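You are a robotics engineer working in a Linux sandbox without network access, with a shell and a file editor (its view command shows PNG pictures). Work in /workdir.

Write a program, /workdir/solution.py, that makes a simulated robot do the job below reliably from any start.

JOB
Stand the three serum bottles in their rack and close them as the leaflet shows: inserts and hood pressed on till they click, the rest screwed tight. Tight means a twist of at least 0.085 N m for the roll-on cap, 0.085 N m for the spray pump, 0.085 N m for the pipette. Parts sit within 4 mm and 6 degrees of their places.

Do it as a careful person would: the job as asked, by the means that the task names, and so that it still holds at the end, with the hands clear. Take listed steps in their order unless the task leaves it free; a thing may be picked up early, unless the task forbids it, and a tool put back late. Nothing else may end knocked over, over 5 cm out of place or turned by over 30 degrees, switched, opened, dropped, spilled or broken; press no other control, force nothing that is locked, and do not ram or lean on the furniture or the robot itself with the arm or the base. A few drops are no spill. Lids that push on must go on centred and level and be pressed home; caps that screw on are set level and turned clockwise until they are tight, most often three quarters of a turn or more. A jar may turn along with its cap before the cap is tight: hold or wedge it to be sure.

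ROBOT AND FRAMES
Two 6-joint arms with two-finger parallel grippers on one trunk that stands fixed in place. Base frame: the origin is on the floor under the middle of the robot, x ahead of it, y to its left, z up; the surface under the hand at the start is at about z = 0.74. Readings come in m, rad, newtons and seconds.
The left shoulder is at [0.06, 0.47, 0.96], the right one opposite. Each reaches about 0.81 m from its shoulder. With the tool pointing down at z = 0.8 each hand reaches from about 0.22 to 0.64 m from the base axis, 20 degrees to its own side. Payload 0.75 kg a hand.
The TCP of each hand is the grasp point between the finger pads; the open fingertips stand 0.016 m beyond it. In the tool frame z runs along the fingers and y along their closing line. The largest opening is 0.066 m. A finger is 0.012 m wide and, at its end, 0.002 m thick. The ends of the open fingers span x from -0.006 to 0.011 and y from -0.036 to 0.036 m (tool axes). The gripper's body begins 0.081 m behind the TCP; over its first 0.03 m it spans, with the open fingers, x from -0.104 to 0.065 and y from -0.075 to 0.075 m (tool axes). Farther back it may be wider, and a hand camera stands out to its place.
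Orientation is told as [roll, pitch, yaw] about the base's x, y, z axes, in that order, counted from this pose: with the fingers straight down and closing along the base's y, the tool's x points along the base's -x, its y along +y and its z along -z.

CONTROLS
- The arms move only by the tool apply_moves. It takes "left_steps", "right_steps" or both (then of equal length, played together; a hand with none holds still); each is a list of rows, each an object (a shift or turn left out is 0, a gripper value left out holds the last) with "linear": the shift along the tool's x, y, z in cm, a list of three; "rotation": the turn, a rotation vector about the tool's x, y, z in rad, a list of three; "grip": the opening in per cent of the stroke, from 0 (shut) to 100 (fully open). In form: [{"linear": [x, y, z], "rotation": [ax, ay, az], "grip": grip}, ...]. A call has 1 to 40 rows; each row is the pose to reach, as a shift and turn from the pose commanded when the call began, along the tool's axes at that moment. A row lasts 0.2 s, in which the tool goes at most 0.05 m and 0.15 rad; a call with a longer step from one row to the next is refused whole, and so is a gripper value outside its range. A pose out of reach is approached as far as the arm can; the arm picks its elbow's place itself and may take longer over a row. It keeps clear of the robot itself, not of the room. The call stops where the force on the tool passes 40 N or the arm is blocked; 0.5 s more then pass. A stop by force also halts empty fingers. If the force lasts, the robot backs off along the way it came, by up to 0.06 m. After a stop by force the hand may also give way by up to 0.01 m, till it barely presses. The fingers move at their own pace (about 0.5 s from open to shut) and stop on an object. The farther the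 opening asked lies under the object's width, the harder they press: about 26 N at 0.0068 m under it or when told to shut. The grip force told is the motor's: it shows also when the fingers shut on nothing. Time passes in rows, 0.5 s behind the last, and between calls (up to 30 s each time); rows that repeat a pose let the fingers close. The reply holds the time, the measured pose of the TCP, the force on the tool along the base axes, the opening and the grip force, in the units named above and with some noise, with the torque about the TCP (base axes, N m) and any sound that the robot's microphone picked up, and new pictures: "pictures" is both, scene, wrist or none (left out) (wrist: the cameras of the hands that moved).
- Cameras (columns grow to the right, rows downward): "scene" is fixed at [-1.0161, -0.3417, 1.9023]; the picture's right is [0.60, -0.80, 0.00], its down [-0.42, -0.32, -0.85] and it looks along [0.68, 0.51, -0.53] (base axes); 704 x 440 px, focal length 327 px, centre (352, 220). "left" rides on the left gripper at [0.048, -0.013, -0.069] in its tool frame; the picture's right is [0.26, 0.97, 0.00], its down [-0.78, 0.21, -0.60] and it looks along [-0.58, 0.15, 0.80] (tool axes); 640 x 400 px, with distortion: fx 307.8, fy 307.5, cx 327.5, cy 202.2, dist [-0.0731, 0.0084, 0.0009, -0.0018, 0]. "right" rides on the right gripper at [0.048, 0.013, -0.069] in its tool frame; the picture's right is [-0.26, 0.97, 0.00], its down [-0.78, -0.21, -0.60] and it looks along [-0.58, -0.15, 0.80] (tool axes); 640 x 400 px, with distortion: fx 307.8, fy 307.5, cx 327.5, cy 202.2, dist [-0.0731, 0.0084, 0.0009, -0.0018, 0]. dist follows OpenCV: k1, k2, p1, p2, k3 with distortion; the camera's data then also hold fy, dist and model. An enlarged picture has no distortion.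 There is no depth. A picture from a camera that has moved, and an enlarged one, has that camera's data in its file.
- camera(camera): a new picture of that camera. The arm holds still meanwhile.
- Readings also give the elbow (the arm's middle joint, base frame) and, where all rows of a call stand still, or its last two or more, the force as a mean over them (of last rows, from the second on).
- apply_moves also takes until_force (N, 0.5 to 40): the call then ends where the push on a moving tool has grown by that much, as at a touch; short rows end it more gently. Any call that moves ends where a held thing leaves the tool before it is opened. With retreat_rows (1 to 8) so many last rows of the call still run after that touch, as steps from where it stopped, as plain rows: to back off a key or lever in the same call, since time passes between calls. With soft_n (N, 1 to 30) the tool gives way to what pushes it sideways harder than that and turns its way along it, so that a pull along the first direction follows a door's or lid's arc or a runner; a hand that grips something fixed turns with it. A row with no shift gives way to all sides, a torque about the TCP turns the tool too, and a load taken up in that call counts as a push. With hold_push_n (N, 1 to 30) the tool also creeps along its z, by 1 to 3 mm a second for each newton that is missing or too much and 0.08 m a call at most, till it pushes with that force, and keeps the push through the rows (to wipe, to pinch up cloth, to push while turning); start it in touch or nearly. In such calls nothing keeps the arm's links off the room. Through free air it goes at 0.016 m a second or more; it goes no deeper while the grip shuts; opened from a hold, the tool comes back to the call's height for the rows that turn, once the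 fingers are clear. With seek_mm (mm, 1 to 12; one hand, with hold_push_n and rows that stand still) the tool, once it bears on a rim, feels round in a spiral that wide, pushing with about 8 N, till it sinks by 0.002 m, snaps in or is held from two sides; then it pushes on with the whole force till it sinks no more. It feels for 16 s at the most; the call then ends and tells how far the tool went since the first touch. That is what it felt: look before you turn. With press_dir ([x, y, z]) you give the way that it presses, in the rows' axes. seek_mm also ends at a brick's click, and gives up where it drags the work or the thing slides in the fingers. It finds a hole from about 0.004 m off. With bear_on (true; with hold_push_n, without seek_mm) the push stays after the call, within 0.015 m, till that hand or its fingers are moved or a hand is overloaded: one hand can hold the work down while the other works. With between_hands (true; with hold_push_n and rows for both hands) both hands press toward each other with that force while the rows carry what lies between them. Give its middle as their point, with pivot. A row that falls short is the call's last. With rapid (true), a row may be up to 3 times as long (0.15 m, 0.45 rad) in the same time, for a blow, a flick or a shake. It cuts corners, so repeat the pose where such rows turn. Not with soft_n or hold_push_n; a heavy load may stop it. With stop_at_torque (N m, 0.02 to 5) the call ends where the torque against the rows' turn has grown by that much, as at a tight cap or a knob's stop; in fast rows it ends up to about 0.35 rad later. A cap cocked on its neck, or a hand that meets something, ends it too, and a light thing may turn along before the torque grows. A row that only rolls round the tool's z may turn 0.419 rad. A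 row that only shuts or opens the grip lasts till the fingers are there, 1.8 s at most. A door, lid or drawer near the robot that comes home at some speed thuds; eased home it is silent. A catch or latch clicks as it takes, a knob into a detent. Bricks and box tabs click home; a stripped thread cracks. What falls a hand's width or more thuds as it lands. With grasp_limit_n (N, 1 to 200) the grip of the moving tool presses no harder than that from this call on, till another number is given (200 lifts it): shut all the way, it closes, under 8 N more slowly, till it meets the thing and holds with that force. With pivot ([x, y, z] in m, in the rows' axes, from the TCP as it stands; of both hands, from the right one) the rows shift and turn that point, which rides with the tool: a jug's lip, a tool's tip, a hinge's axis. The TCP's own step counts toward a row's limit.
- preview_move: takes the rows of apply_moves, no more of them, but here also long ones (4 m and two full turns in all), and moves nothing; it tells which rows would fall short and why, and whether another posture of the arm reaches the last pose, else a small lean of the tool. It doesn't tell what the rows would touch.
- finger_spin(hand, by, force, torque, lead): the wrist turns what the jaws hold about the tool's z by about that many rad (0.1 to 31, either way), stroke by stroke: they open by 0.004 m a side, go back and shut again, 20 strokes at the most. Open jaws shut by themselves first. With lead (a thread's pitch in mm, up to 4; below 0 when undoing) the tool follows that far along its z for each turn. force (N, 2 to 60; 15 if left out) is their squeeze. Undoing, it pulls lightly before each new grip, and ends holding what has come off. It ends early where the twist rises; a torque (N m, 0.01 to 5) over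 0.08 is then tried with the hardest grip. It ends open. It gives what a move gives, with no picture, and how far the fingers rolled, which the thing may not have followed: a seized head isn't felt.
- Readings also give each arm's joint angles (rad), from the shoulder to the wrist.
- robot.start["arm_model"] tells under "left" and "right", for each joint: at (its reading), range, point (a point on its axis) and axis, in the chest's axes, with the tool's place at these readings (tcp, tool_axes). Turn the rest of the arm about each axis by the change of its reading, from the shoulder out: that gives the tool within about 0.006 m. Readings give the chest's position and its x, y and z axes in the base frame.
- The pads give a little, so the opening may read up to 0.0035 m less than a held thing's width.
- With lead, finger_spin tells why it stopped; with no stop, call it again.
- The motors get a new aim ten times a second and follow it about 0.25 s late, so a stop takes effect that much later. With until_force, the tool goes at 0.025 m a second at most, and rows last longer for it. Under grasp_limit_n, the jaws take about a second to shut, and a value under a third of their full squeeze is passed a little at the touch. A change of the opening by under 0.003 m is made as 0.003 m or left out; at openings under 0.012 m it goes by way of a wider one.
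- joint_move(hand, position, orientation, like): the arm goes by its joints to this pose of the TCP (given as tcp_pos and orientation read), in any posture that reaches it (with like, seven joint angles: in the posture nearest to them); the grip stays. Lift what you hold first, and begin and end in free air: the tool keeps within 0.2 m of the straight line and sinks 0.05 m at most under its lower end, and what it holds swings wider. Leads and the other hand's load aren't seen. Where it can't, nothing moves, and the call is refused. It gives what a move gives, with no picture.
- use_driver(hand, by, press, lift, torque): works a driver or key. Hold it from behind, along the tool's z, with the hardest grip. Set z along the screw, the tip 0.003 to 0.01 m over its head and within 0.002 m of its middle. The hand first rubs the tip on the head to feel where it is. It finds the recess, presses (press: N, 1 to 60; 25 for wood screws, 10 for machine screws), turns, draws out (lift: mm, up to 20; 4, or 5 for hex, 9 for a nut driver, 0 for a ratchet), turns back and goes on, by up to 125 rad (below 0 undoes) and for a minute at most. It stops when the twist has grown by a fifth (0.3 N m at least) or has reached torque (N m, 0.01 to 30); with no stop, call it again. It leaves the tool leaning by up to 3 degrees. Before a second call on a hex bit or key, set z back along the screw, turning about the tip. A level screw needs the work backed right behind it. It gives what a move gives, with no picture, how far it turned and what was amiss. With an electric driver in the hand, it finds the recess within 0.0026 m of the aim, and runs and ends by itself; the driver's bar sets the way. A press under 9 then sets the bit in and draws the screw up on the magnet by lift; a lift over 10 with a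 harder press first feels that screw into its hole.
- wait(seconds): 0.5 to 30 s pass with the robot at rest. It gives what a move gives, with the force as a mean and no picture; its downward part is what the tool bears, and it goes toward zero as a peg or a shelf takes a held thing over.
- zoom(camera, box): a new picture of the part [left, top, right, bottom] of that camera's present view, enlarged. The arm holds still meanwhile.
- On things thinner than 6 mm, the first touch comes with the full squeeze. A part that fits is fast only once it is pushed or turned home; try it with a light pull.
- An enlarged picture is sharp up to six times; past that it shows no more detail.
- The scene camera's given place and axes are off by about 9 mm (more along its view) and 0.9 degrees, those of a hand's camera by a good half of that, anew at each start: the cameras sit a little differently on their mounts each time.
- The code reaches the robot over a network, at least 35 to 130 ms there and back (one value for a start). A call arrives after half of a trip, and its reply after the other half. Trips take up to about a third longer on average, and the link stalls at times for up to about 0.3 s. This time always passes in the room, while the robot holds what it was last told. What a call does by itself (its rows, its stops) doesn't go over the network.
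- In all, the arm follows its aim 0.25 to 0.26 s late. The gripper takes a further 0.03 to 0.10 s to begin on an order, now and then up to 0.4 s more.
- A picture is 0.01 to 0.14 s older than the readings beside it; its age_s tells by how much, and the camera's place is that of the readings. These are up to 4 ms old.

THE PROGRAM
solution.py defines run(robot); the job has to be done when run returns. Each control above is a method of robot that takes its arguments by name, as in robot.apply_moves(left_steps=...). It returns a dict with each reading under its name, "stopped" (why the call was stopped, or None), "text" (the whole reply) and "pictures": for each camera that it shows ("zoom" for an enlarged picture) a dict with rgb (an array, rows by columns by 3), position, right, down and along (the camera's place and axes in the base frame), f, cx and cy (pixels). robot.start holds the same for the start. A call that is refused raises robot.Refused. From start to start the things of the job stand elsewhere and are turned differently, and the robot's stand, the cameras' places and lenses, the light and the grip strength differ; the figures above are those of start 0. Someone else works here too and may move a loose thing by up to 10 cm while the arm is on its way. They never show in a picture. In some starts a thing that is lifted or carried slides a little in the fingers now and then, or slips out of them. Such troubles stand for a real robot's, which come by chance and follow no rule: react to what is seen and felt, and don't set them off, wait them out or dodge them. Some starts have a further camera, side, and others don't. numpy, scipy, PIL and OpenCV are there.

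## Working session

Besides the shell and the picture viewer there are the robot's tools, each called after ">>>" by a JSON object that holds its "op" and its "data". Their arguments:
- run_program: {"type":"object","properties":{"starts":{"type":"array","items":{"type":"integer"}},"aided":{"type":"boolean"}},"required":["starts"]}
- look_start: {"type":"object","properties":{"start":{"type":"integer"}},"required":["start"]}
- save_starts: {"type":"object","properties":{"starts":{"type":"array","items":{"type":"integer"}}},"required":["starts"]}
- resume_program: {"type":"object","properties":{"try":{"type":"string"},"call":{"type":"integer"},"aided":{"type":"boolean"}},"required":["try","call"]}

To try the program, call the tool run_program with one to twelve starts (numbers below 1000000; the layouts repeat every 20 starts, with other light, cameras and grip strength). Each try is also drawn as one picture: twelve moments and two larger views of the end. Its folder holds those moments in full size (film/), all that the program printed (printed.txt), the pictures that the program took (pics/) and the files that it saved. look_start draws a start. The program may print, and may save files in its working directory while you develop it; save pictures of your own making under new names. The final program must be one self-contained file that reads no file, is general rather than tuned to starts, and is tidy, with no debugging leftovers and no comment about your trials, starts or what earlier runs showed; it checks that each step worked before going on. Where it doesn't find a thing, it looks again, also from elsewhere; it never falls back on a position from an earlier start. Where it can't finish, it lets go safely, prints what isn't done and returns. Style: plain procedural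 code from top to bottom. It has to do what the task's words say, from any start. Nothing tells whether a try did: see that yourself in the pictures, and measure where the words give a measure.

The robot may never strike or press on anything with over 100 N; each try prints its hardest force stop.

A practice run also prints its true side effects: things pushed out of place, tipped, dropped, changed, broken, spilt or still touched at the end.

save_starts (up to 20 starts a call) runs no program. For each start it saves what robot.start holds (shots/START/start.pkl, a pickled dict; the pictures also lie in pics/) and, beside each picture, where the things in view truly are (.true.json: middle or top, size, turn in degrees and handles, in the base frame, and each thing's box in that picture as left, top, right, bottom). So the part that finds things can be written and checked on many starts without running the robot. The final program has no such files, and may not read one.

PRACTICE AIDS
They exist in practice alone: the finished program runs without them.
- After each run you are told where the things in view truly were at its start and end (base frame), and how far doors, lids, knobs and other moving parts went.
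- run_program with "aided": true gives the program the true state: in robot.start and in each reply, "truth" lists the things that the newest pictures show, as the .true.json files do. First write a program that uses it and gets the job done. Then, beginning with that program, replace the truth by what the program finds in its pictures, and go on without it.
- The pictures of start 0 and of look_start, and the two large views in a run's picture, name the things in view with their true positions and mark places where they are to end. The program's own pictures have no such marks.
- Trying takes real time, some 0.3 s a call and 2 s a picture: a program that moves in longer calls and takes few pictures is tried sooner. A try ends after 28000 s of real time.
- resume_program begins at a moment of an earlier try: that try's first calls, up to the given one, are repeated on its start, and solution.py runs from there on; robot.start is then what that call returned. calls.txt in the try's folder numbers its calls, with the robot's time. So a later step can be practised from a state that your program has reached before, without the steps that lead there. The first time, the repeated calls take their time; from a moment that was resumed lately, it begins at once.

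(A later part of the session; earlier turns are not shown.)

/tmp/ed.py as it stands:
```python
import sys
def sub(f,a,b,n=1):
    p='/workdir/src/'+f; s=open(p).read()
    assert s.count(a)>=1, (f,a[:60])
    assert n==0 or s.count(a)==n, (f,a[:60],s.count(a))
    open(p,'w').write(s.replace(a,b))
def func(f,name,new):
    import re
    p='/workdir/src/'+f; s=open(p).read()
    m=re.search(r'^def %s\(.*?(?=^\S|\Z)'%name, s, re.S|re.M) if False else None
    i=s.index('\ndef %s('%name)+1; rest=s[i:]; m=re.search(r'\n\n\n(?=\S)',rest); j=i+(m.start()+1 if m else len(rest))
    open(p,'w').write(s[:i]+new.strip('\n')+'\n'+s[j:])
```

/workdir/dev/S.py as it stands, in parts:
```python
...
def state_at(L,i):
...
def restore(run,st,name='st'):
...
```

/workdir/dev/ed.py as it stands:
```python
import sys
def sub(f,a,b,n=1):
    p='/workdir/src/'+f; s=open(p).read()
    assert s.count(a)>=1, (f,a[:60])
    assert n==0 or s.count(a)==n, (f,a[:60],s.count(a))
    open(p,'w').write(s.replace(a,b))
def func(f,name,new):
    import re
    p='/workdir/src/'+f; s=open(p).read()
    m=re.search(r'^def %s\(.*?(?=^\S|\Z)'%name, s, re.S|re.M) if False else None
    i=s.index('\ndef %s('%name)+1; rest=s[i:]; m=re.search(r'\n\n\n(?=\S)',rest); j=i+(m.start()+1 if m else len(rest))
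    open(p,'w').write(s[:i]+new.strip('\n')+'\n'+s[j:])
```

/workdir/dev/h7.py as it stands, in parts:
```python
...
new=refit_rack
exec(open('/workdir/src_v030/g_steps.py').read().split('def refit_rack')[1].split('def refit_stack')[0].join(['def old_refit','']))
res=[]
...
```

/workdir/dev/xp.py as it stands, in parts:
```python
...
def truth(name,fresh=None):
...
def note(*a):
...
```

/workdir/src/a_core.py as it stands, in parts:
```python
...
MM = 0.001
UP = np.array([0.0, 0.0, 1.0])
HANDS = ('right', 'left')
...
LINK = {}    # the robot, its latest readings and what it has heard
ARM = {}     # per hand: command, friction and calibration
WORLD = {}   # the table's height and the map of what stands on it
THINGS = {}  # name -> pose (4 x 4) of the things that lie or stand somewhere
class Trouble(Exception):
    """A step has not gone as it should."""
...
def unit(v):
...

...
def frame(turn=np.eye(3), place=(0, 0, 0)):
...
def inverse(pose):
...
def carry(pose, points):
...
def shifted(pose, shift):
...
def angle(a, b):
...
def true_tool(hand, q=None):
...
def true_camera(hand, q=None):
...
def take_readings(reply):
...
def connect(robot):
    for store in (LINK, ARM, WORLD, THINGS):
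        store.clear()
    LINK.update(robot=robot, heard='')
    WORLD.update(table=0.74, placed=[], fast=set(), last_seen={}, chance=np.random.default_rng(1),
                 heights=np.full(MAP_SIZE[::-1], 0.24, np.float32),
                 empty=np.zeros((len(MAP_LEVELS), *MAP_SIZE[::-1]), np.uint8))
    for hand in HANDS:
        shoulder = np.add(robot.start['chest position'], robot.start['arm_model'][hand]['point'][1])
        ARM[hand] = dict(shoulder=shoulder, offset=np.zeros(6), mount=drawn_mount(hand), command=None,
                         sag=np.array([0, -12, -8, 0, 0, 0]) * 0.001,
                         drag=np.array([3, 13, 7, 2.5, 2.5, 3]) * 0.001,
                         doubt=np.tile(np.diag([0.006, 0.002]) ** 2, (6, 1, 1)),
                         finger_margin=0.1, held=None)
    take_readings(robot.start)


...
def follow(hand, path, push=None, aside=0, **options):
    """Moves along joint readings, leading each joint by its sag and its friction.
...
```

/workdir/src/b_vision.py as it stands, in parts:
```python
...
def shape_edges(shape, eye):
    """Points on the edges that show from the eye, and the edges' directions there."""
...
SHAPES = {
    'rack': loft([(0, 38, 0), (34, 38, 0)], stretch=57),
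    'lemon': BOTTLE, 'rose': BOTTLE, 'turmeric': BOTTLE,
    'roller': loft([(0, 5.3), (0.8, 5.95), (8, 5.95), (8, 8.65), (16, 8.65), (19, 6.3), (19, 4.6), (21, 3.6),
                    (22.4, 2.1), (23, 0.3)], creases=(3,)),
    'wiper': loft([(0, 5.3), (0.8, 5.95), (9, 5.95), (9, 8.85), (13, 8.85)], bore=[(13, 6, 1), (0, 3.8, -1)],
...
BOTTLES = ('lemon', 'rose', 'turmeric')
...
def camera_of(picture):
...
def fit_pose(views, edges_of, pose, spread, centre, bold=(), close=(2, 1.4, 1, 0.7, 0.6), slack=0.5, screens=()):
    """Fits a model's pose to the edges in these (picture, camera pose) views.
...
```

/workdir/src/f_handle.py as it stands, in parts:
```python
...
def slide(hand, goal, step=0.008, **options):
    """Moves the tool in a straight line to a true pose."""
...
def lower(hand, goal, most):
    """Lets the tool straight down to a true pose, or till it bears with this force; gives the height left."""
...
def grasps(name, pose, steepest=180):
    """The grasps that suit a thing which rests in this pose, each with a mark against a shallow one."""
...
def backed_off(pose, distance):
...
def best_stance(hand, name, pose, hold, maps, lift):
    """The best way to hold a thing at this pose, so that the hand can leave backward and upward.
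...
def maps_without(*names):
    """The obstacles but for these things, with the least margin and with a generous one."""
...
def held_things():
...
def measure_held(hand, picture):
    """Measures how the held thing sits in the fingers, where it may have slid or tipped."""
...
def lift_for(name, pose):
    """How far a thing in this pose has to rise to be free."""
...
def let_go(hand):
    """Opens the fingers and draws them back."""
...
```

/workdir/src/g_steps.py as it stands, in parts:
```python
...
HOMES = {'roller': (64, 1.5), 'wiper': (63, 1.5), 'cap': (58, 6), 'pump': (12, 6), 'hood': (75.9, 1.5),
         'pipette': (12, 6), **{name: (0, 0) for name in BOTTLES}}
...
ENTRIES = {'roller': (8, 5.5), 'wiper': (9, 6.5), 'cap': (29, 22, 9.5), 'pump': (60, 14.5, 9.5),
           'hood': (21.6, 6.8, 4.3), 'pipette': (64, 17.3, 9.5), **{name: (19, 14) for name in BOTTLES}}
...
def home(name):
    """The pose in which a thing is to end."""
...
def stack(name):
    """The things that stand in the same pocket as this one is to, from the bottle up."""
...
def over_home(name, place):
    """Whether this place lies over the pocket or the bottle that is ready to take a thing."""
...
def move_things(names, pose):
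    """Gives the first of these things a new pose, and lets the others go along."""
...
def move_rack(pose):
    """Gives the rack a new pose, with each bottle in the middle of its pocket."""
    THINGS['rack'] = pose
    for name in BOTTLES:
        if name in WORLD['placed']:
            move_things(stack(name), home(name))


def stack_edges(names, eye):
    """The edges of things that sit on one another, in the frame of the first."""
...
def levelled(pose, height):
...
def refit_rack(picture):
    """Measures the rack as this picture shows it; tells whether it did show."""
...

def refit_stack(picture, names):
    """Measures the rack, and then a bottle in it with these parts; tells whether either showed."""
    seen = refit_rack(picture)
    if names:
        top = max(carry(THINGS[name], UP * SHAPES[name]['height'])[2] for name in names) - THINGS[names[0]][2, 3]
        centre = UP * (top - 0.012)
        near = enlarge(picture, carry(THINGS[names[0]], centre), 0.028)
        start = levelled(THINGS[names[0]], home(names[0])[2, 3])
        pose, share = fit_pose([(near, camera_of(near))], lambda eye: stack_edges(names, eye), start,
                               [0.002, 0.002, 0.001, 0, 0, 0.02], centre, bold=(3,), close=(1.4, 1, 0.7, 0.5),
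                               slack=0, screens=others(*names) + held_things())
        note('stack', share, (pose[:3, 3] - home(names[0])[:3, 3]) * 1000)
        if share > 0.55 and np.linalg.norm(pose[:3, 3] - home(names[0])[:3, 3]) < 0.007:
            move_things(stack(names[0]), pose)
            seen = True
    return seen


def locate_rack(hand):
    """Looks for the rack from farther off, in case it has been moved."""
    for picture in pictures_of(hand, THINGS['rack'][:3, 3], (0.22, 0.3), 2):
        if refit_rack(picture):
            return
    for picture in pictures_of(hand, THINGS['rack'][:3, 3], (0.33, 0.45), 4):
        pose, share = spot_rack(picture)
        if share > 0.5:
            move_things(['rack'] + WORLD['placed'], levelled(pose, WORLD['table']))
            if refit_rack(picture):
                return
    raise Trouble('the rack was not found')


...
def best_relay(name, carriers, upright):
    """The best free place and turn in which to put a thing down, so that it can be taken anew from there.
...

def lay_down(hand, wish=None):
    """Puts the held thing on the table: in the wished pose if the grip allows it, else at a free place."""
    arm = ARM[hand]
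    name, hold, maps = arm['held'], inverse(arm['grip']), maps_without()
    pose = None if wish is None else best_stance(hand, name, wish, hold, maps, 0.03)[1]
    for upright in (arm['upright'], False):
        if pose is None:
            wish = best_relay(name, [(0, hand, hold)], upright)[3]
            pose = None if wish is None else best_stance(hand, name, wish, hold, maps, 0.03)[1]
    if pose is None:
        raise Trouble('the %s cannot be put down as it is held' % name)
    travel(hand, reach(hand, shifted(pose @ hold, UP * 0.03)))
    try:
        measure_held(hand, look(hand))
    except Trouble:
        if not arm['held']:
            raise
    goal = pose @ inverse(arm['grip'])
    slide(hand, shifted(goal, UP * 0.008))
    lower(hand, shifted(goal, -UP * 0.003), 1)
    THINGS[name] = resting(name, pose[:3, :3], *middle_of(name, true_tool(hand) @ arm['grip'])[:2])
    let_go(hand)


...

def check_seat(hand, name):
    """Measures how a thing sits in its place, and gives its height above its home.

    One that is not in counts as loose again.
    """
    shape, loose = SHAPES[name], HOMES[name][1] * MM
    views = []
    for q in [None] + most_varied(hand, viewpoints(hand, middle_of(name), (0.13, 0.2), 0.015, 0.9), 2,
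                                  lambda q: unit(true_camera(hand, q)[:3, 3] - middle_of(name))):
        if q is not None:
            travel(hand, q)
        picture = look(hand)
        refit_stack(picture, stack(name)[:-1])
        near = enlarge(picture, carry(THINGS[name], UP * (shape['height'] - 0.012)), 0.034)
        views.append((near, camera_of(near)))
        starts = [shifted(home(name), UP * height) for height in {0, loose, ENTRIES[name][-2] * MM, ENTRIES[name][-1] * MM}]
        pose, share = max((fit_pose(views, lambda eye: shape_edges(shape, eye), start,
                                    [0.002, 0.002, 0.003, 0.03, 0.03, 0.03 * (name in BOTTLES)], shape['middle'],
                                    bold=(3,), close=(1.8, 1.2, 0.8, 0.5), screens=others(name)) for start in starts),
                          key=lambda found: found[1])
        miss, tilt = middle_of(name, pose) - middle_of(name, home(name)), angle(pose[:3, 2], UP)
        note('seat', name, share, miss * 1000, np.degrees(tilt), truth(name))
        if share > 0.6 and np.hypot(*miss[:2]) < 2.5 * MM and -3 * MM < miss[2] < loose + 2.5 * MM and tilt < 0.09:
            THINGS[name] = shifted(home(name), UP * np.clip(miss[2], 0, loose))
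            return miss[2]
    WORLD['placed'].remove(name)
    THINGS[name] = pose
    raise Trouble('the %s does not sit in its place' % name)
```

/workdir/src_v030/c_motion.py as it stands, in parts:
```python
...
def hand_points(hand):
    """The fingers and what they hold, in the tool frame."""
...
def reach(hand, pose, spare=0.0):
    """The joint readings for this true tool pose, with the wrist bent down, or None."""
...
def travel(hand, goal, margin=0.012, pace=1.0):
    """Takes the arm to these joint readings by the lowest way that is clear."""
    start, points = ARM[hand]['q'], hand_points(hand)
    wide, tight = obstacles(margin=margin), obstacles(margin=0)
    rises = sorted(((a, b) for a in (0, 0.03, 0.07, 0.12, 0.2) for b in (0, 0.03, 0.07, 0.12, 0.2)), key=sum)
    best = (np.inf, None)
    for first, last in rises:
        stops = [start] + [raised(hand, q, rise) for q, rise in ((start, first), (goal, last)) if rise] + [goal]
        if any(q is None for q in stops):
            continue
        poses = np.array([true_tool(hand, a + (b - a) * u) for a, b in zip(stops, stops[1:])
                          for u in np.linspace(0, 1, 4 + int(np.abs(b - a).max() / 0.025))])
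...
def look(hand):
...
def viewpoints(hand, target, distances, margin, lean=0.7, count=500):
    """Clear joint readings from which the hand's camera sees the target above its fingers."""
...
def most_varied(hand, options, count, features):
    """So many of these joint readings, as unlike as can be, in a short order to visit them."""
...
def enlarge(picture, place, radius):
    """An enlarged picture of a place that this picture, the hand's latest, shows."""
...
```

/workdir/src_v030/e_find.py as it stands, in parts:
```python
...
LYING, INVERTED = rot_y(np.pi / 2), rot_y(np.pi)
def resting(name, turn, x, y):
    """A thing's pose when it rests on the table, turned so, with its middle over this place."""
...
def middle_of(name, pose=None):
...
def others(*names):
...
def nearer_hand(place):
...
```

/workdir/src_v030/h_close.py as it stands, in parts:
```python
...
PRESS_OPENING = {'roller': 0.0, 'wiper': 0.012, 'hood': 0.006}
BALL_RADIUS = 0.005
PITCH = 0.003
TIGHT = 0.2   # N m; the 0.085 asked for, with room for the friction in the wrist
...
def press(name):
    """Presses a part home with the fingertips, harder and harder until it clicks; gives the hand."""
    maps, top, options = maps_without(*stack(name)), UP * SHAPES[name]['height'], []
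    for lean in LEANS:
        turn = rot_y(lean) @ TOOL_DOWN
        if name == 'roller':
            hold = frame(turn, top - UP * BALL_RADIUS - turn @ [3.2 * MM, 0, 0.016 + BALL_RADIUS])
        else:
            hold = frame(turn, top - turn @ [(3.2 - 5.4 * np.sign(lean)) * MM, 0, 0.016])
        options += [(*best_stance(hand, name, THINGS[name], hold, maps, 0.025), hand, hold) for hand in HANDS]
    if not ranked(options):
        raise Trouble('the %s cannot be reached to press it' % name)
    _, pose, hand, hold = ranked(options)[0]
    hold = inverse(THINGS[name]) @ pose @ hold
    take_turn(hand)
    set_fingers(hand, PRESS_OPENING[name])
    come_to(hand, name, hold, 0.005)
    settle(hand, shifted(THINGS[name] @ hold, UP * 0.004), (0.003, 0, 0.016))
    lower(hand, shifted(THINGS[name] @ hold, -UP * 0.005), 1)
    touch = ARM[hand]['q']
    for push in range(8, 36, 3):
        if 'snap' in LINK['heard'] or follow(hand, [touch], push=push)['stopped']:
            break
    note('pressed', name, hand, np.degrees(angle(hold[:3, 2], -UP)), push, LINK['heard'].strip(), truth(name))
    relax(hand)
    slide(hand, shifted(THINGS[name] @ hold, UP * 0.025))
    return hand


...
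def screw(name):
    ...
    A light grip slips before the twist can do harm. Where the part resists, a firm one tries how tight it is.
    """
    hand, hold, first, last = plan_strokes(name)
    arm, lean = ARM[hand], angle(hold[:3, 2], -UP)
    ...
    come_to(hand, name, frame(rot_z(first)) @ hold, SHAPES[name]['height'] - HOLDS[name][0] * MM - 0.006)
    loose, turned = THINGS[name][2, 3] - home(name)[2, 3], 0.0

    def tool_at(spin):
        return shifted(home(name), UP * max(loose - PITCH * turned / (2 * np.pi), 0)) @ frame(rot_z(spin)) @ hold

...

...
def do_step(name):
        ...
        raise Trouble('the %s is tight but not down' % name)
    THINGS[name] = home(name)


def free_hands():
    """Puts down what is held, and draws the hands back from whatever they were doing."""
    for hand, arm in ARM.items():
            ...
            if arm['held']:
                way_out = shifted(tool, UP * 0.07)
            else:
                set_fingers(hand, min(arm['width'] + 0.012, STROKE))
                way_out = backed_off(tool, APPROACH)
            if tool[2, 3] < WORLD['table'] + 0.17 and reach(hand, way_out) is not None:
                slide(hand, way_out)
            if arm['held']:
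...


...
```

```bash
cd /workdir/dev; cat > e31.py <<'EOF'
from ed import *
func('g_steps.py','refit_stack','''
def refit_stack(picture, names):
    """Measures the rack, and then a bottle in it with these parts; tells whether either showed."""
    seen = refit_rack(picture)
    if names:
        top = max(carry(THINGS[name], UP * SHAPES[name]['height'])[2] for name in names) - THINGS[names[0]][2, 3]
        centre = UP * (top - 0.012)
        near = enlarge(picture, carry(THINGS[names[0]], centre), 0.028)
        pose, share = fit_pose([(near, camera_of(near))], lambda eye: stack_edges(names, eye), THINGS[names[0]],
                               [0.0015, 0.0015, 0.0007, 0, 0, 0.02], centre, bold=(3,), close=(1.4, 1, 0.7, 0.5),
                               slack=0, screens=others(*names) + held_things())
        note('stack', share, (pose[:3, 3] - home(names[0])[:3, 3]) * 1000)
        if share > 0.55 and np.linalg.norm(pose[:3, 3] - home(names[0])[:3, 3]) < 0.004:
            move_things(stack(names[0]), pose)
            seen = True
    return seen
''')
sub('g_steps.py',"""            move_things(['rack'] + WORLD['placed'], levelled(pose, WORLD['table']))
""","""            WORLD['rack'] = levelled(pose, WORLD['table'])
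""")
func('g_steps.py','lay_down','''
def way_down(hand, wish):
    """A resting pose for the held thing and the tool's pose there: as wished if the grip allows it, else at a free place.

    Where the thing has slid in the fingers, the nearest of the usual grasps stands in for the true one.
    """
    arm = ARM[hand]
    name, held, maps = arm['held'], inverse(arm['grip']), maps_without()
    choices = [(wish, wish[:3, :3], 0.3)] if wish is not None else []
    for place, turn, slack in choices + [(None, np.eye(3), 0.15)] * bool(arm['upright']) + [(None, LYING, np.pi)]:
        usual = sorted((hold for _, hold in grasps(name, frame(turn))), key=lambda hold: angle(hold[:3, 2], held[:3, 2]))
        for hold in [held, backed_off(held, 0.005)] + usual[:4]:
            if angle(hold[:3, 2], held[:3, 2]) < slack:
                free = best_relay(name, [(0, hand, hold)], turn[2, 2] > 0.7)[3] if place is None else place
                pose = None if free is None else best_stance(hand, name, free, hold, maps, 0.03)[1]
                if pose is not None:
                    return pose, pose @ hold
    raise Trouble('the %s cannot be put down as it is held' % name)


def lay_down(hand, wish=None):
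    """Lowers the held thing till it or the fingers touch the table, and lets go of it."""
    arm = ARM[hand]
    name, (pose, tool) = arm['held'], way_down(hand, wish)
    aim = tool @ arm['grip']

    def tool_at(height):
        goal = aim @ inverse(arm['grip'])
        return shifted(goal, UP * (WORLD['table'] + height - carry(goal, hand_points(hand))[:, 2].min()))

    travel(hand, reach(hand, tool_at(0.03)))
    try:
        measure_held(hand, look(hand))
    except Trouble:
        if not arm['held']:
            raise
    slide(hand, tool_at(0.008))
    lower(hand, tool_at(-0.003), 1)
    THINGS[name] = resting(name, pose[:3, :3], *middle_of(name, true_tool(hand) @ arm['grip'])[:2])
    let_go(hand)
''')
sub('c_motion.py','''    start, points = ARM[hand]['q'], hand_points(hand)
''','''    if goal is None:
        raise Trouble('the %s arm cannot reach there' % hand)
    start, points = ARM[hand]['q'], hand_points(hand)
''')
func('g_steps.py','check_seat','''
def check_seat(hand, name):
    """Measures how a thing sits in its place, and gives its height above its home.

    One that is not in, and has not been made fast, counts as loose again.
    """
    shape, loose = SHAPES[name], HOMES[name][1] * MM
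    for q in [None] + most_varied(hand, viewpoints(hand, middle_of(name), (0.13, 0.2), 0.015, 0.9), 3,
                                  lambda q: unit(true_camera(hand, q)[:3, 3] - middle_of(name))):
        if q is not None:
            travel(hand, q)
        picture = look(hand)
        refit_rack(picture)
        near = enlarge(picture, carry(THINGS[name], UP * (shape['height'] - 0.012)), 0.034)
        starts = [shifted(home(name), UP * height) for height in {0, loose, ENTRIES[name][-2] * MM, ENTRIES[name][-1] * MM}]
        pose, share = max((fit_pose([(near, camera_of(near))], lambda eye: shape_edges(shape, eye), start,
                                    [0.0015, 0.0015, 0.003, 0.03, 0.03, 0.03 * (name in BOTTLES)], shape['middle'],
                                    bold=(3,), close=(1.8, 1.2, 0.8, 0.5), screens=others(name)) for start in starts),
                          key=lambda found: found[1])
        miss, tilt = middle_of(name, pose) - middle_of(name, home(name)), angle(pose[:3, 2], UP)
        note('seat', name, share, miss * 1000, np.degrees(tilt), truth(name))
        if share > 0.6 and np.hypot(*miss[:2]) < 3.3 * MM and -3.5 * MM < miss[2] < loose + 3 * MM and tilt < 0.09:
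            THINGS[name] = shifted(home(name), UP * np.clip(miss[2], 0, loose))
            return miss[2]
    if name not in WORLD['screwed'] and 'snap' not in LINK['heard']:
        WORLD['placed'].remove(name)
        THINGS[name] = pose
    raise Trouble('the %s does not sit in its place' % name)
''')
sub('a_core.py',"fast=set()","screwed=set()")
sub('h_close.py','''    touch = ARM[hand]['q']
    for push in range(8, 36, 3):
        if 'snap' in LINK['heard'] or follow(hand, [touch], push=push)['stopped']:
            break
''','''    touch, tip = ARM[hand]['q'], carry(true_tool(hand), FINGERTIP)
    for push in range(8, 39, 3):
        tool = true_tool(hand)
        against_drift = (0.4 * push * tool[:3, 2] + (tip - carry(tool, FINGERTIP)) / MM) * [1, 1, 0]
        if 'snap' in LINK['heard'] or follow(hand, [touch], push=push, aside=against_drift)['stopped']:
            break
''')
sub('h_close.py',"(0.003, 0, 0.016))","FINGERTIP)")
sub('h_close.py',"BALL_RADIUS = 0.005\n","FINGERTIP = (0.003, 0, 0.016)\nBALL_RADIUS = 0.005\n")
sub('h_close.py',"""    loose, turned = THINGS[name][2, 3] - home(name)[2, 3], 0.0
""","""    loose, turned = THINGS[name][2, 3] - home(name)[2, 3], 0.0
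    WORLD['screwed'].add(name)
""")
sub('h_close.py','''    if name in WORLD['placed']:
        hand = nearer_hand(middle_of(name))
''','''    if name not in THINGS and name in WORLD['last_seen'] and over_home(name, WORLD['last_seen'][name]):
        THINGS[name] = home(name)   # it may have dropped into its place
        WORLD['placed'].append(name)
    if name in WORLD['placed']:
        hand = nearer_hand(middle_of(name))
''')
sub('h_close.py','''    THINGS[name] = home(name)


def free''','''    THINGS[name] = home(name)
    LINK['heard'] = ''


def free''')
sub('h_close.py','''                way_out = shifted(tool, UP * 0.07)
''','''                way_out = shifted(tool, UP * lift_for(arm['held'], tool @ arm['grip']))
''')
sub('h_close.py','''            if tool[2, 3] < WORLD['table'] + 0.17 and reach(hand, way_out) is not None:
''','''            if tool[2, 3] < WORLD['table'] + 0.2 and reach(hand, way_out) is not None:
''')
EOF
PYTHONPATH=. python3 e31.py; cd ..; python3 build.py logger.py xp.py full.py; python3 -c "import solution"; cat dev/S.py; grep -n "over_home" src/*.py
```

```text
import glob,pickle
for _f in sorted(glob.glob('/workdir/src/[a-y]_*.py')): exec(compile(open(_f).read(),_f,'exec'))
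exec(open('/workdir/dev/logger.py').read())
from L import load,img,mont
np.set_printoptions(precision=2,suppress=True,linewidth=200)
NAMES={'bottle rack':'rack','lemon serum bottle':'lemon','rose serum bottle':'rose','turmeric serum bottle':'turmeric','roller ball':'roller','roll-on cap':'cap','spray pump':'pump','pump hood':'hood','neck wiper':'wiper','pipette':'pipette'}
def rundir(run,start='*'): return glob.glob(f'/workdir/runs/{int(run):03d}_start{start}')[0]
def offline(L):
    class R: pass
    r=R(); r.start=dict(L[0][3])
    if 'arm_model' not in r.start: r.start.update({k:v for k,v in load(6,6)[0][3].items() if k in('arm_model',)})
    connect(r)
def state_at(L,i):
    st=L[i][4]; ARM.update({h:dict(a) for h,a in st['arm'].items()}); THINGS.clear(); THINGS.update(st['things']); WORLD['table']=st['table']
def pic_of(L,i,h=None):
    j=i
    while 'right_tcp_pos' not in L[j][3]: j-=1
    take_readings(L[j][3]); ps=L[i][3]['pictures']
    h=h or L[i][2].get('camera') or list(ps)[0]
    p=dict(ps.get('zoom') or ps[h]); p['rgb']=img(p)[:,:,::-1]
    P=develop(h,p); P['i']=i; return P
def bgr(P): return np.ascontiguousarray((P['image'][:,:,::-1]//16).astype(np.uint8))
def dots(o,px,col=(0,0,255),r=5):
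    for p in px:
        if abs(p).max()<5000: cv2.circle(o,tuple((p*8).round().astype(int).tolist()),r,col,-1,cv2.LINE_AA,3)
PAL=np.array([(0,120,0),(230,230,230),(0,0,0),(0,230,255),(200,120,255),(20,70,140),(255,80,0),(128,128,0),(80,80,80)],np.uint8)
def showmap(h):
    v=cv2.applyColorMap(np.clip(h/0.15*255,0,255).astype(np.uint8),cv2.COLORMAP_JET); v[h==0]=0
    return np.ascontiguousarray(v[80:420,60:270].transpose(1,0,2)[::-1,::-1])
def crop(P,cam,pose,name,half=None,size=260,draw=True):
    sh=SHAPES[name]; C=inverse(cam)@pose; c=carry(C,[0,0,sh['height']/2]); px=project(P,c)
    half=(half or max(0.022,sh['height']*0.7))*P['lens'][0,0]/c[2]; k=size/2/half
    o=cv2.warpAffine(bgr(P),np.array([[k,0,size/2-k*px[0]],[0,k,size/2-k*px[1]]]),(size,size),flags=cv2.INTER_CUBIC)
    if draw: dots(o,(project(P,carry(C,shape_edges(sh,inverse(C)[:3,3])[0]))-px)*k+size/2,r=6)
    return o
def scat(series,w=300,h=230,title='',line=False):
    o=np.full((h,w,3),255,np.uint8); xs=np.concatenate([np.ravel(s[0]) for s in series]); ys=np.concatenate([np.ravel(s[1]) for s in series])
    x0,x1,y0,y1=xs.min(),xs.max()+1e-9,ys.min(),ys.max()+1e-9
    f=lambda x,y:(int(8+(x-x0)/(x1-x0)*(w-16)),int(h-16-(y-y0)/(y1-y0)*(h-36)))
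    cv2.line(o,f(0,y0),f(0,y1),(200,200,200)); cv2.line(o,f(x0,0),f(x1,0),(200,200,200))
    for s,c in zip(series,[(200,0,0),(0,0,220),(0,150,0),(0,140,220),(160,0,160),(0,0,0)]*9):
        p=[f(x,y) for x,y in zip(s[0],s[1])]
        for a in p: cv2.circle(o,a,2,c,-1)
        if line: cv2.polylines(o,[np.array(p)],False,c)
    cv2.putText(o,'%s x[%.3g,%.3g] y[%.3g,%.3g]'%(title,x0,x1,y0,y1),(3,12),0,0.38,(0,0,0),1); cv2.rectangle(o,(0,0),(w-1,h-1),(0,0,0))
    return o
exec(open('/workdir/dev/xp.py').read())
def restore(run,st,name='st'):
    L=load(run,st); offline(L); load_state(rundir(run,st)+'/'+name+'.pkl'); return L
def all_pics(L,upto=None,frm=1):
    return [pic_of(L,i) for i in range(frm,upto or len(L)) if L[i][0]=='apply_moves' and L[i][3]['pictures']]
def truths(L,upto=None):
    T={}
    for l in L[:upto]:
        for t in l[3].get('truth') or []:
            if t['name'] in NAMES: T[NAMES[t['name']]]=t
    return T
src/f_handle.py:164:    if not over_home(name, middle_of(name, pose)):
src/g_steps.py:31:def over_home(name, place):
src/h_close.py:131:    if name not in THINGS and name in WORLD['last_seen'] and over_home(name, WORLD['last_seen'][name]):
```

```bash
cd /workdir/dev; cat > e32.py <<'EOF'
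from ed import *
sub('g_steps.py','''    shape, loose = SHAPES[name], HOMES[name][1] * MM
    for q in [None]''','''    shape, loose, best = SHAPES[name], HOMES[name][1] * MM, (THINGS[name], 0)
    for q in [None]''')
sub('g_steps.py','''            return miss[2]
    if name not in WORLD['screwed']''','''            return miss[2]
        best = max(best, (pose, share), key=lambda found: found[1])
    if name not in WORLD['screwed']''')
sub('g_steps.py','''        THINGS[name] = pose
    raise Trouble('the %s does not sit''','''        THINGS[name] = best[0]
    raise Trouble('the %s does not sit''')
EOF
PYTHONPATH=. python3 e32.py; cd ..; python3 build.py logger.py xp.py full.py
cat > dev/w1.py <<'EOF'
exec(open('/workdir/dev/S.py').read())
import time
for st in (40,41):
    L=restore(31,st,'st_pipette')
    i=[k for k,l in enumerate(L) if l[1] and 'measure_held' in l[1]][-1]+1
    state_at(L,i); take_readings(L[i][3]); WORLD.setdefault('rack',THINGS['rack'])
    h=[h for h in HANDS if ARM[h]['held']][0]
    t=time.time(); pose,tool=way_down(h,None); print(st,h,pose[:3,3],np.degrees(angle((tool@ARM[h]['grip'])[:3,2],pose[:3,2])),time.time()-t)
EOF
cd dev; python3 w1.py; df -h /workdir | tail -1; free -m
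```

```text
40 right [ 0.41 -0.45  0.75] 2.4035771690012537e-14 4.1613805294036865
41 right [ 0.32 -0.22  0.75] 9.896609391273893e-15 3.075040817260742
/dev/vda        252G  3.4G   78G   5% /
               total        used        free      shared  buff/cache   available
Mem:            3984         404        3426          13         390        3580
Swap:              0           0           0
```

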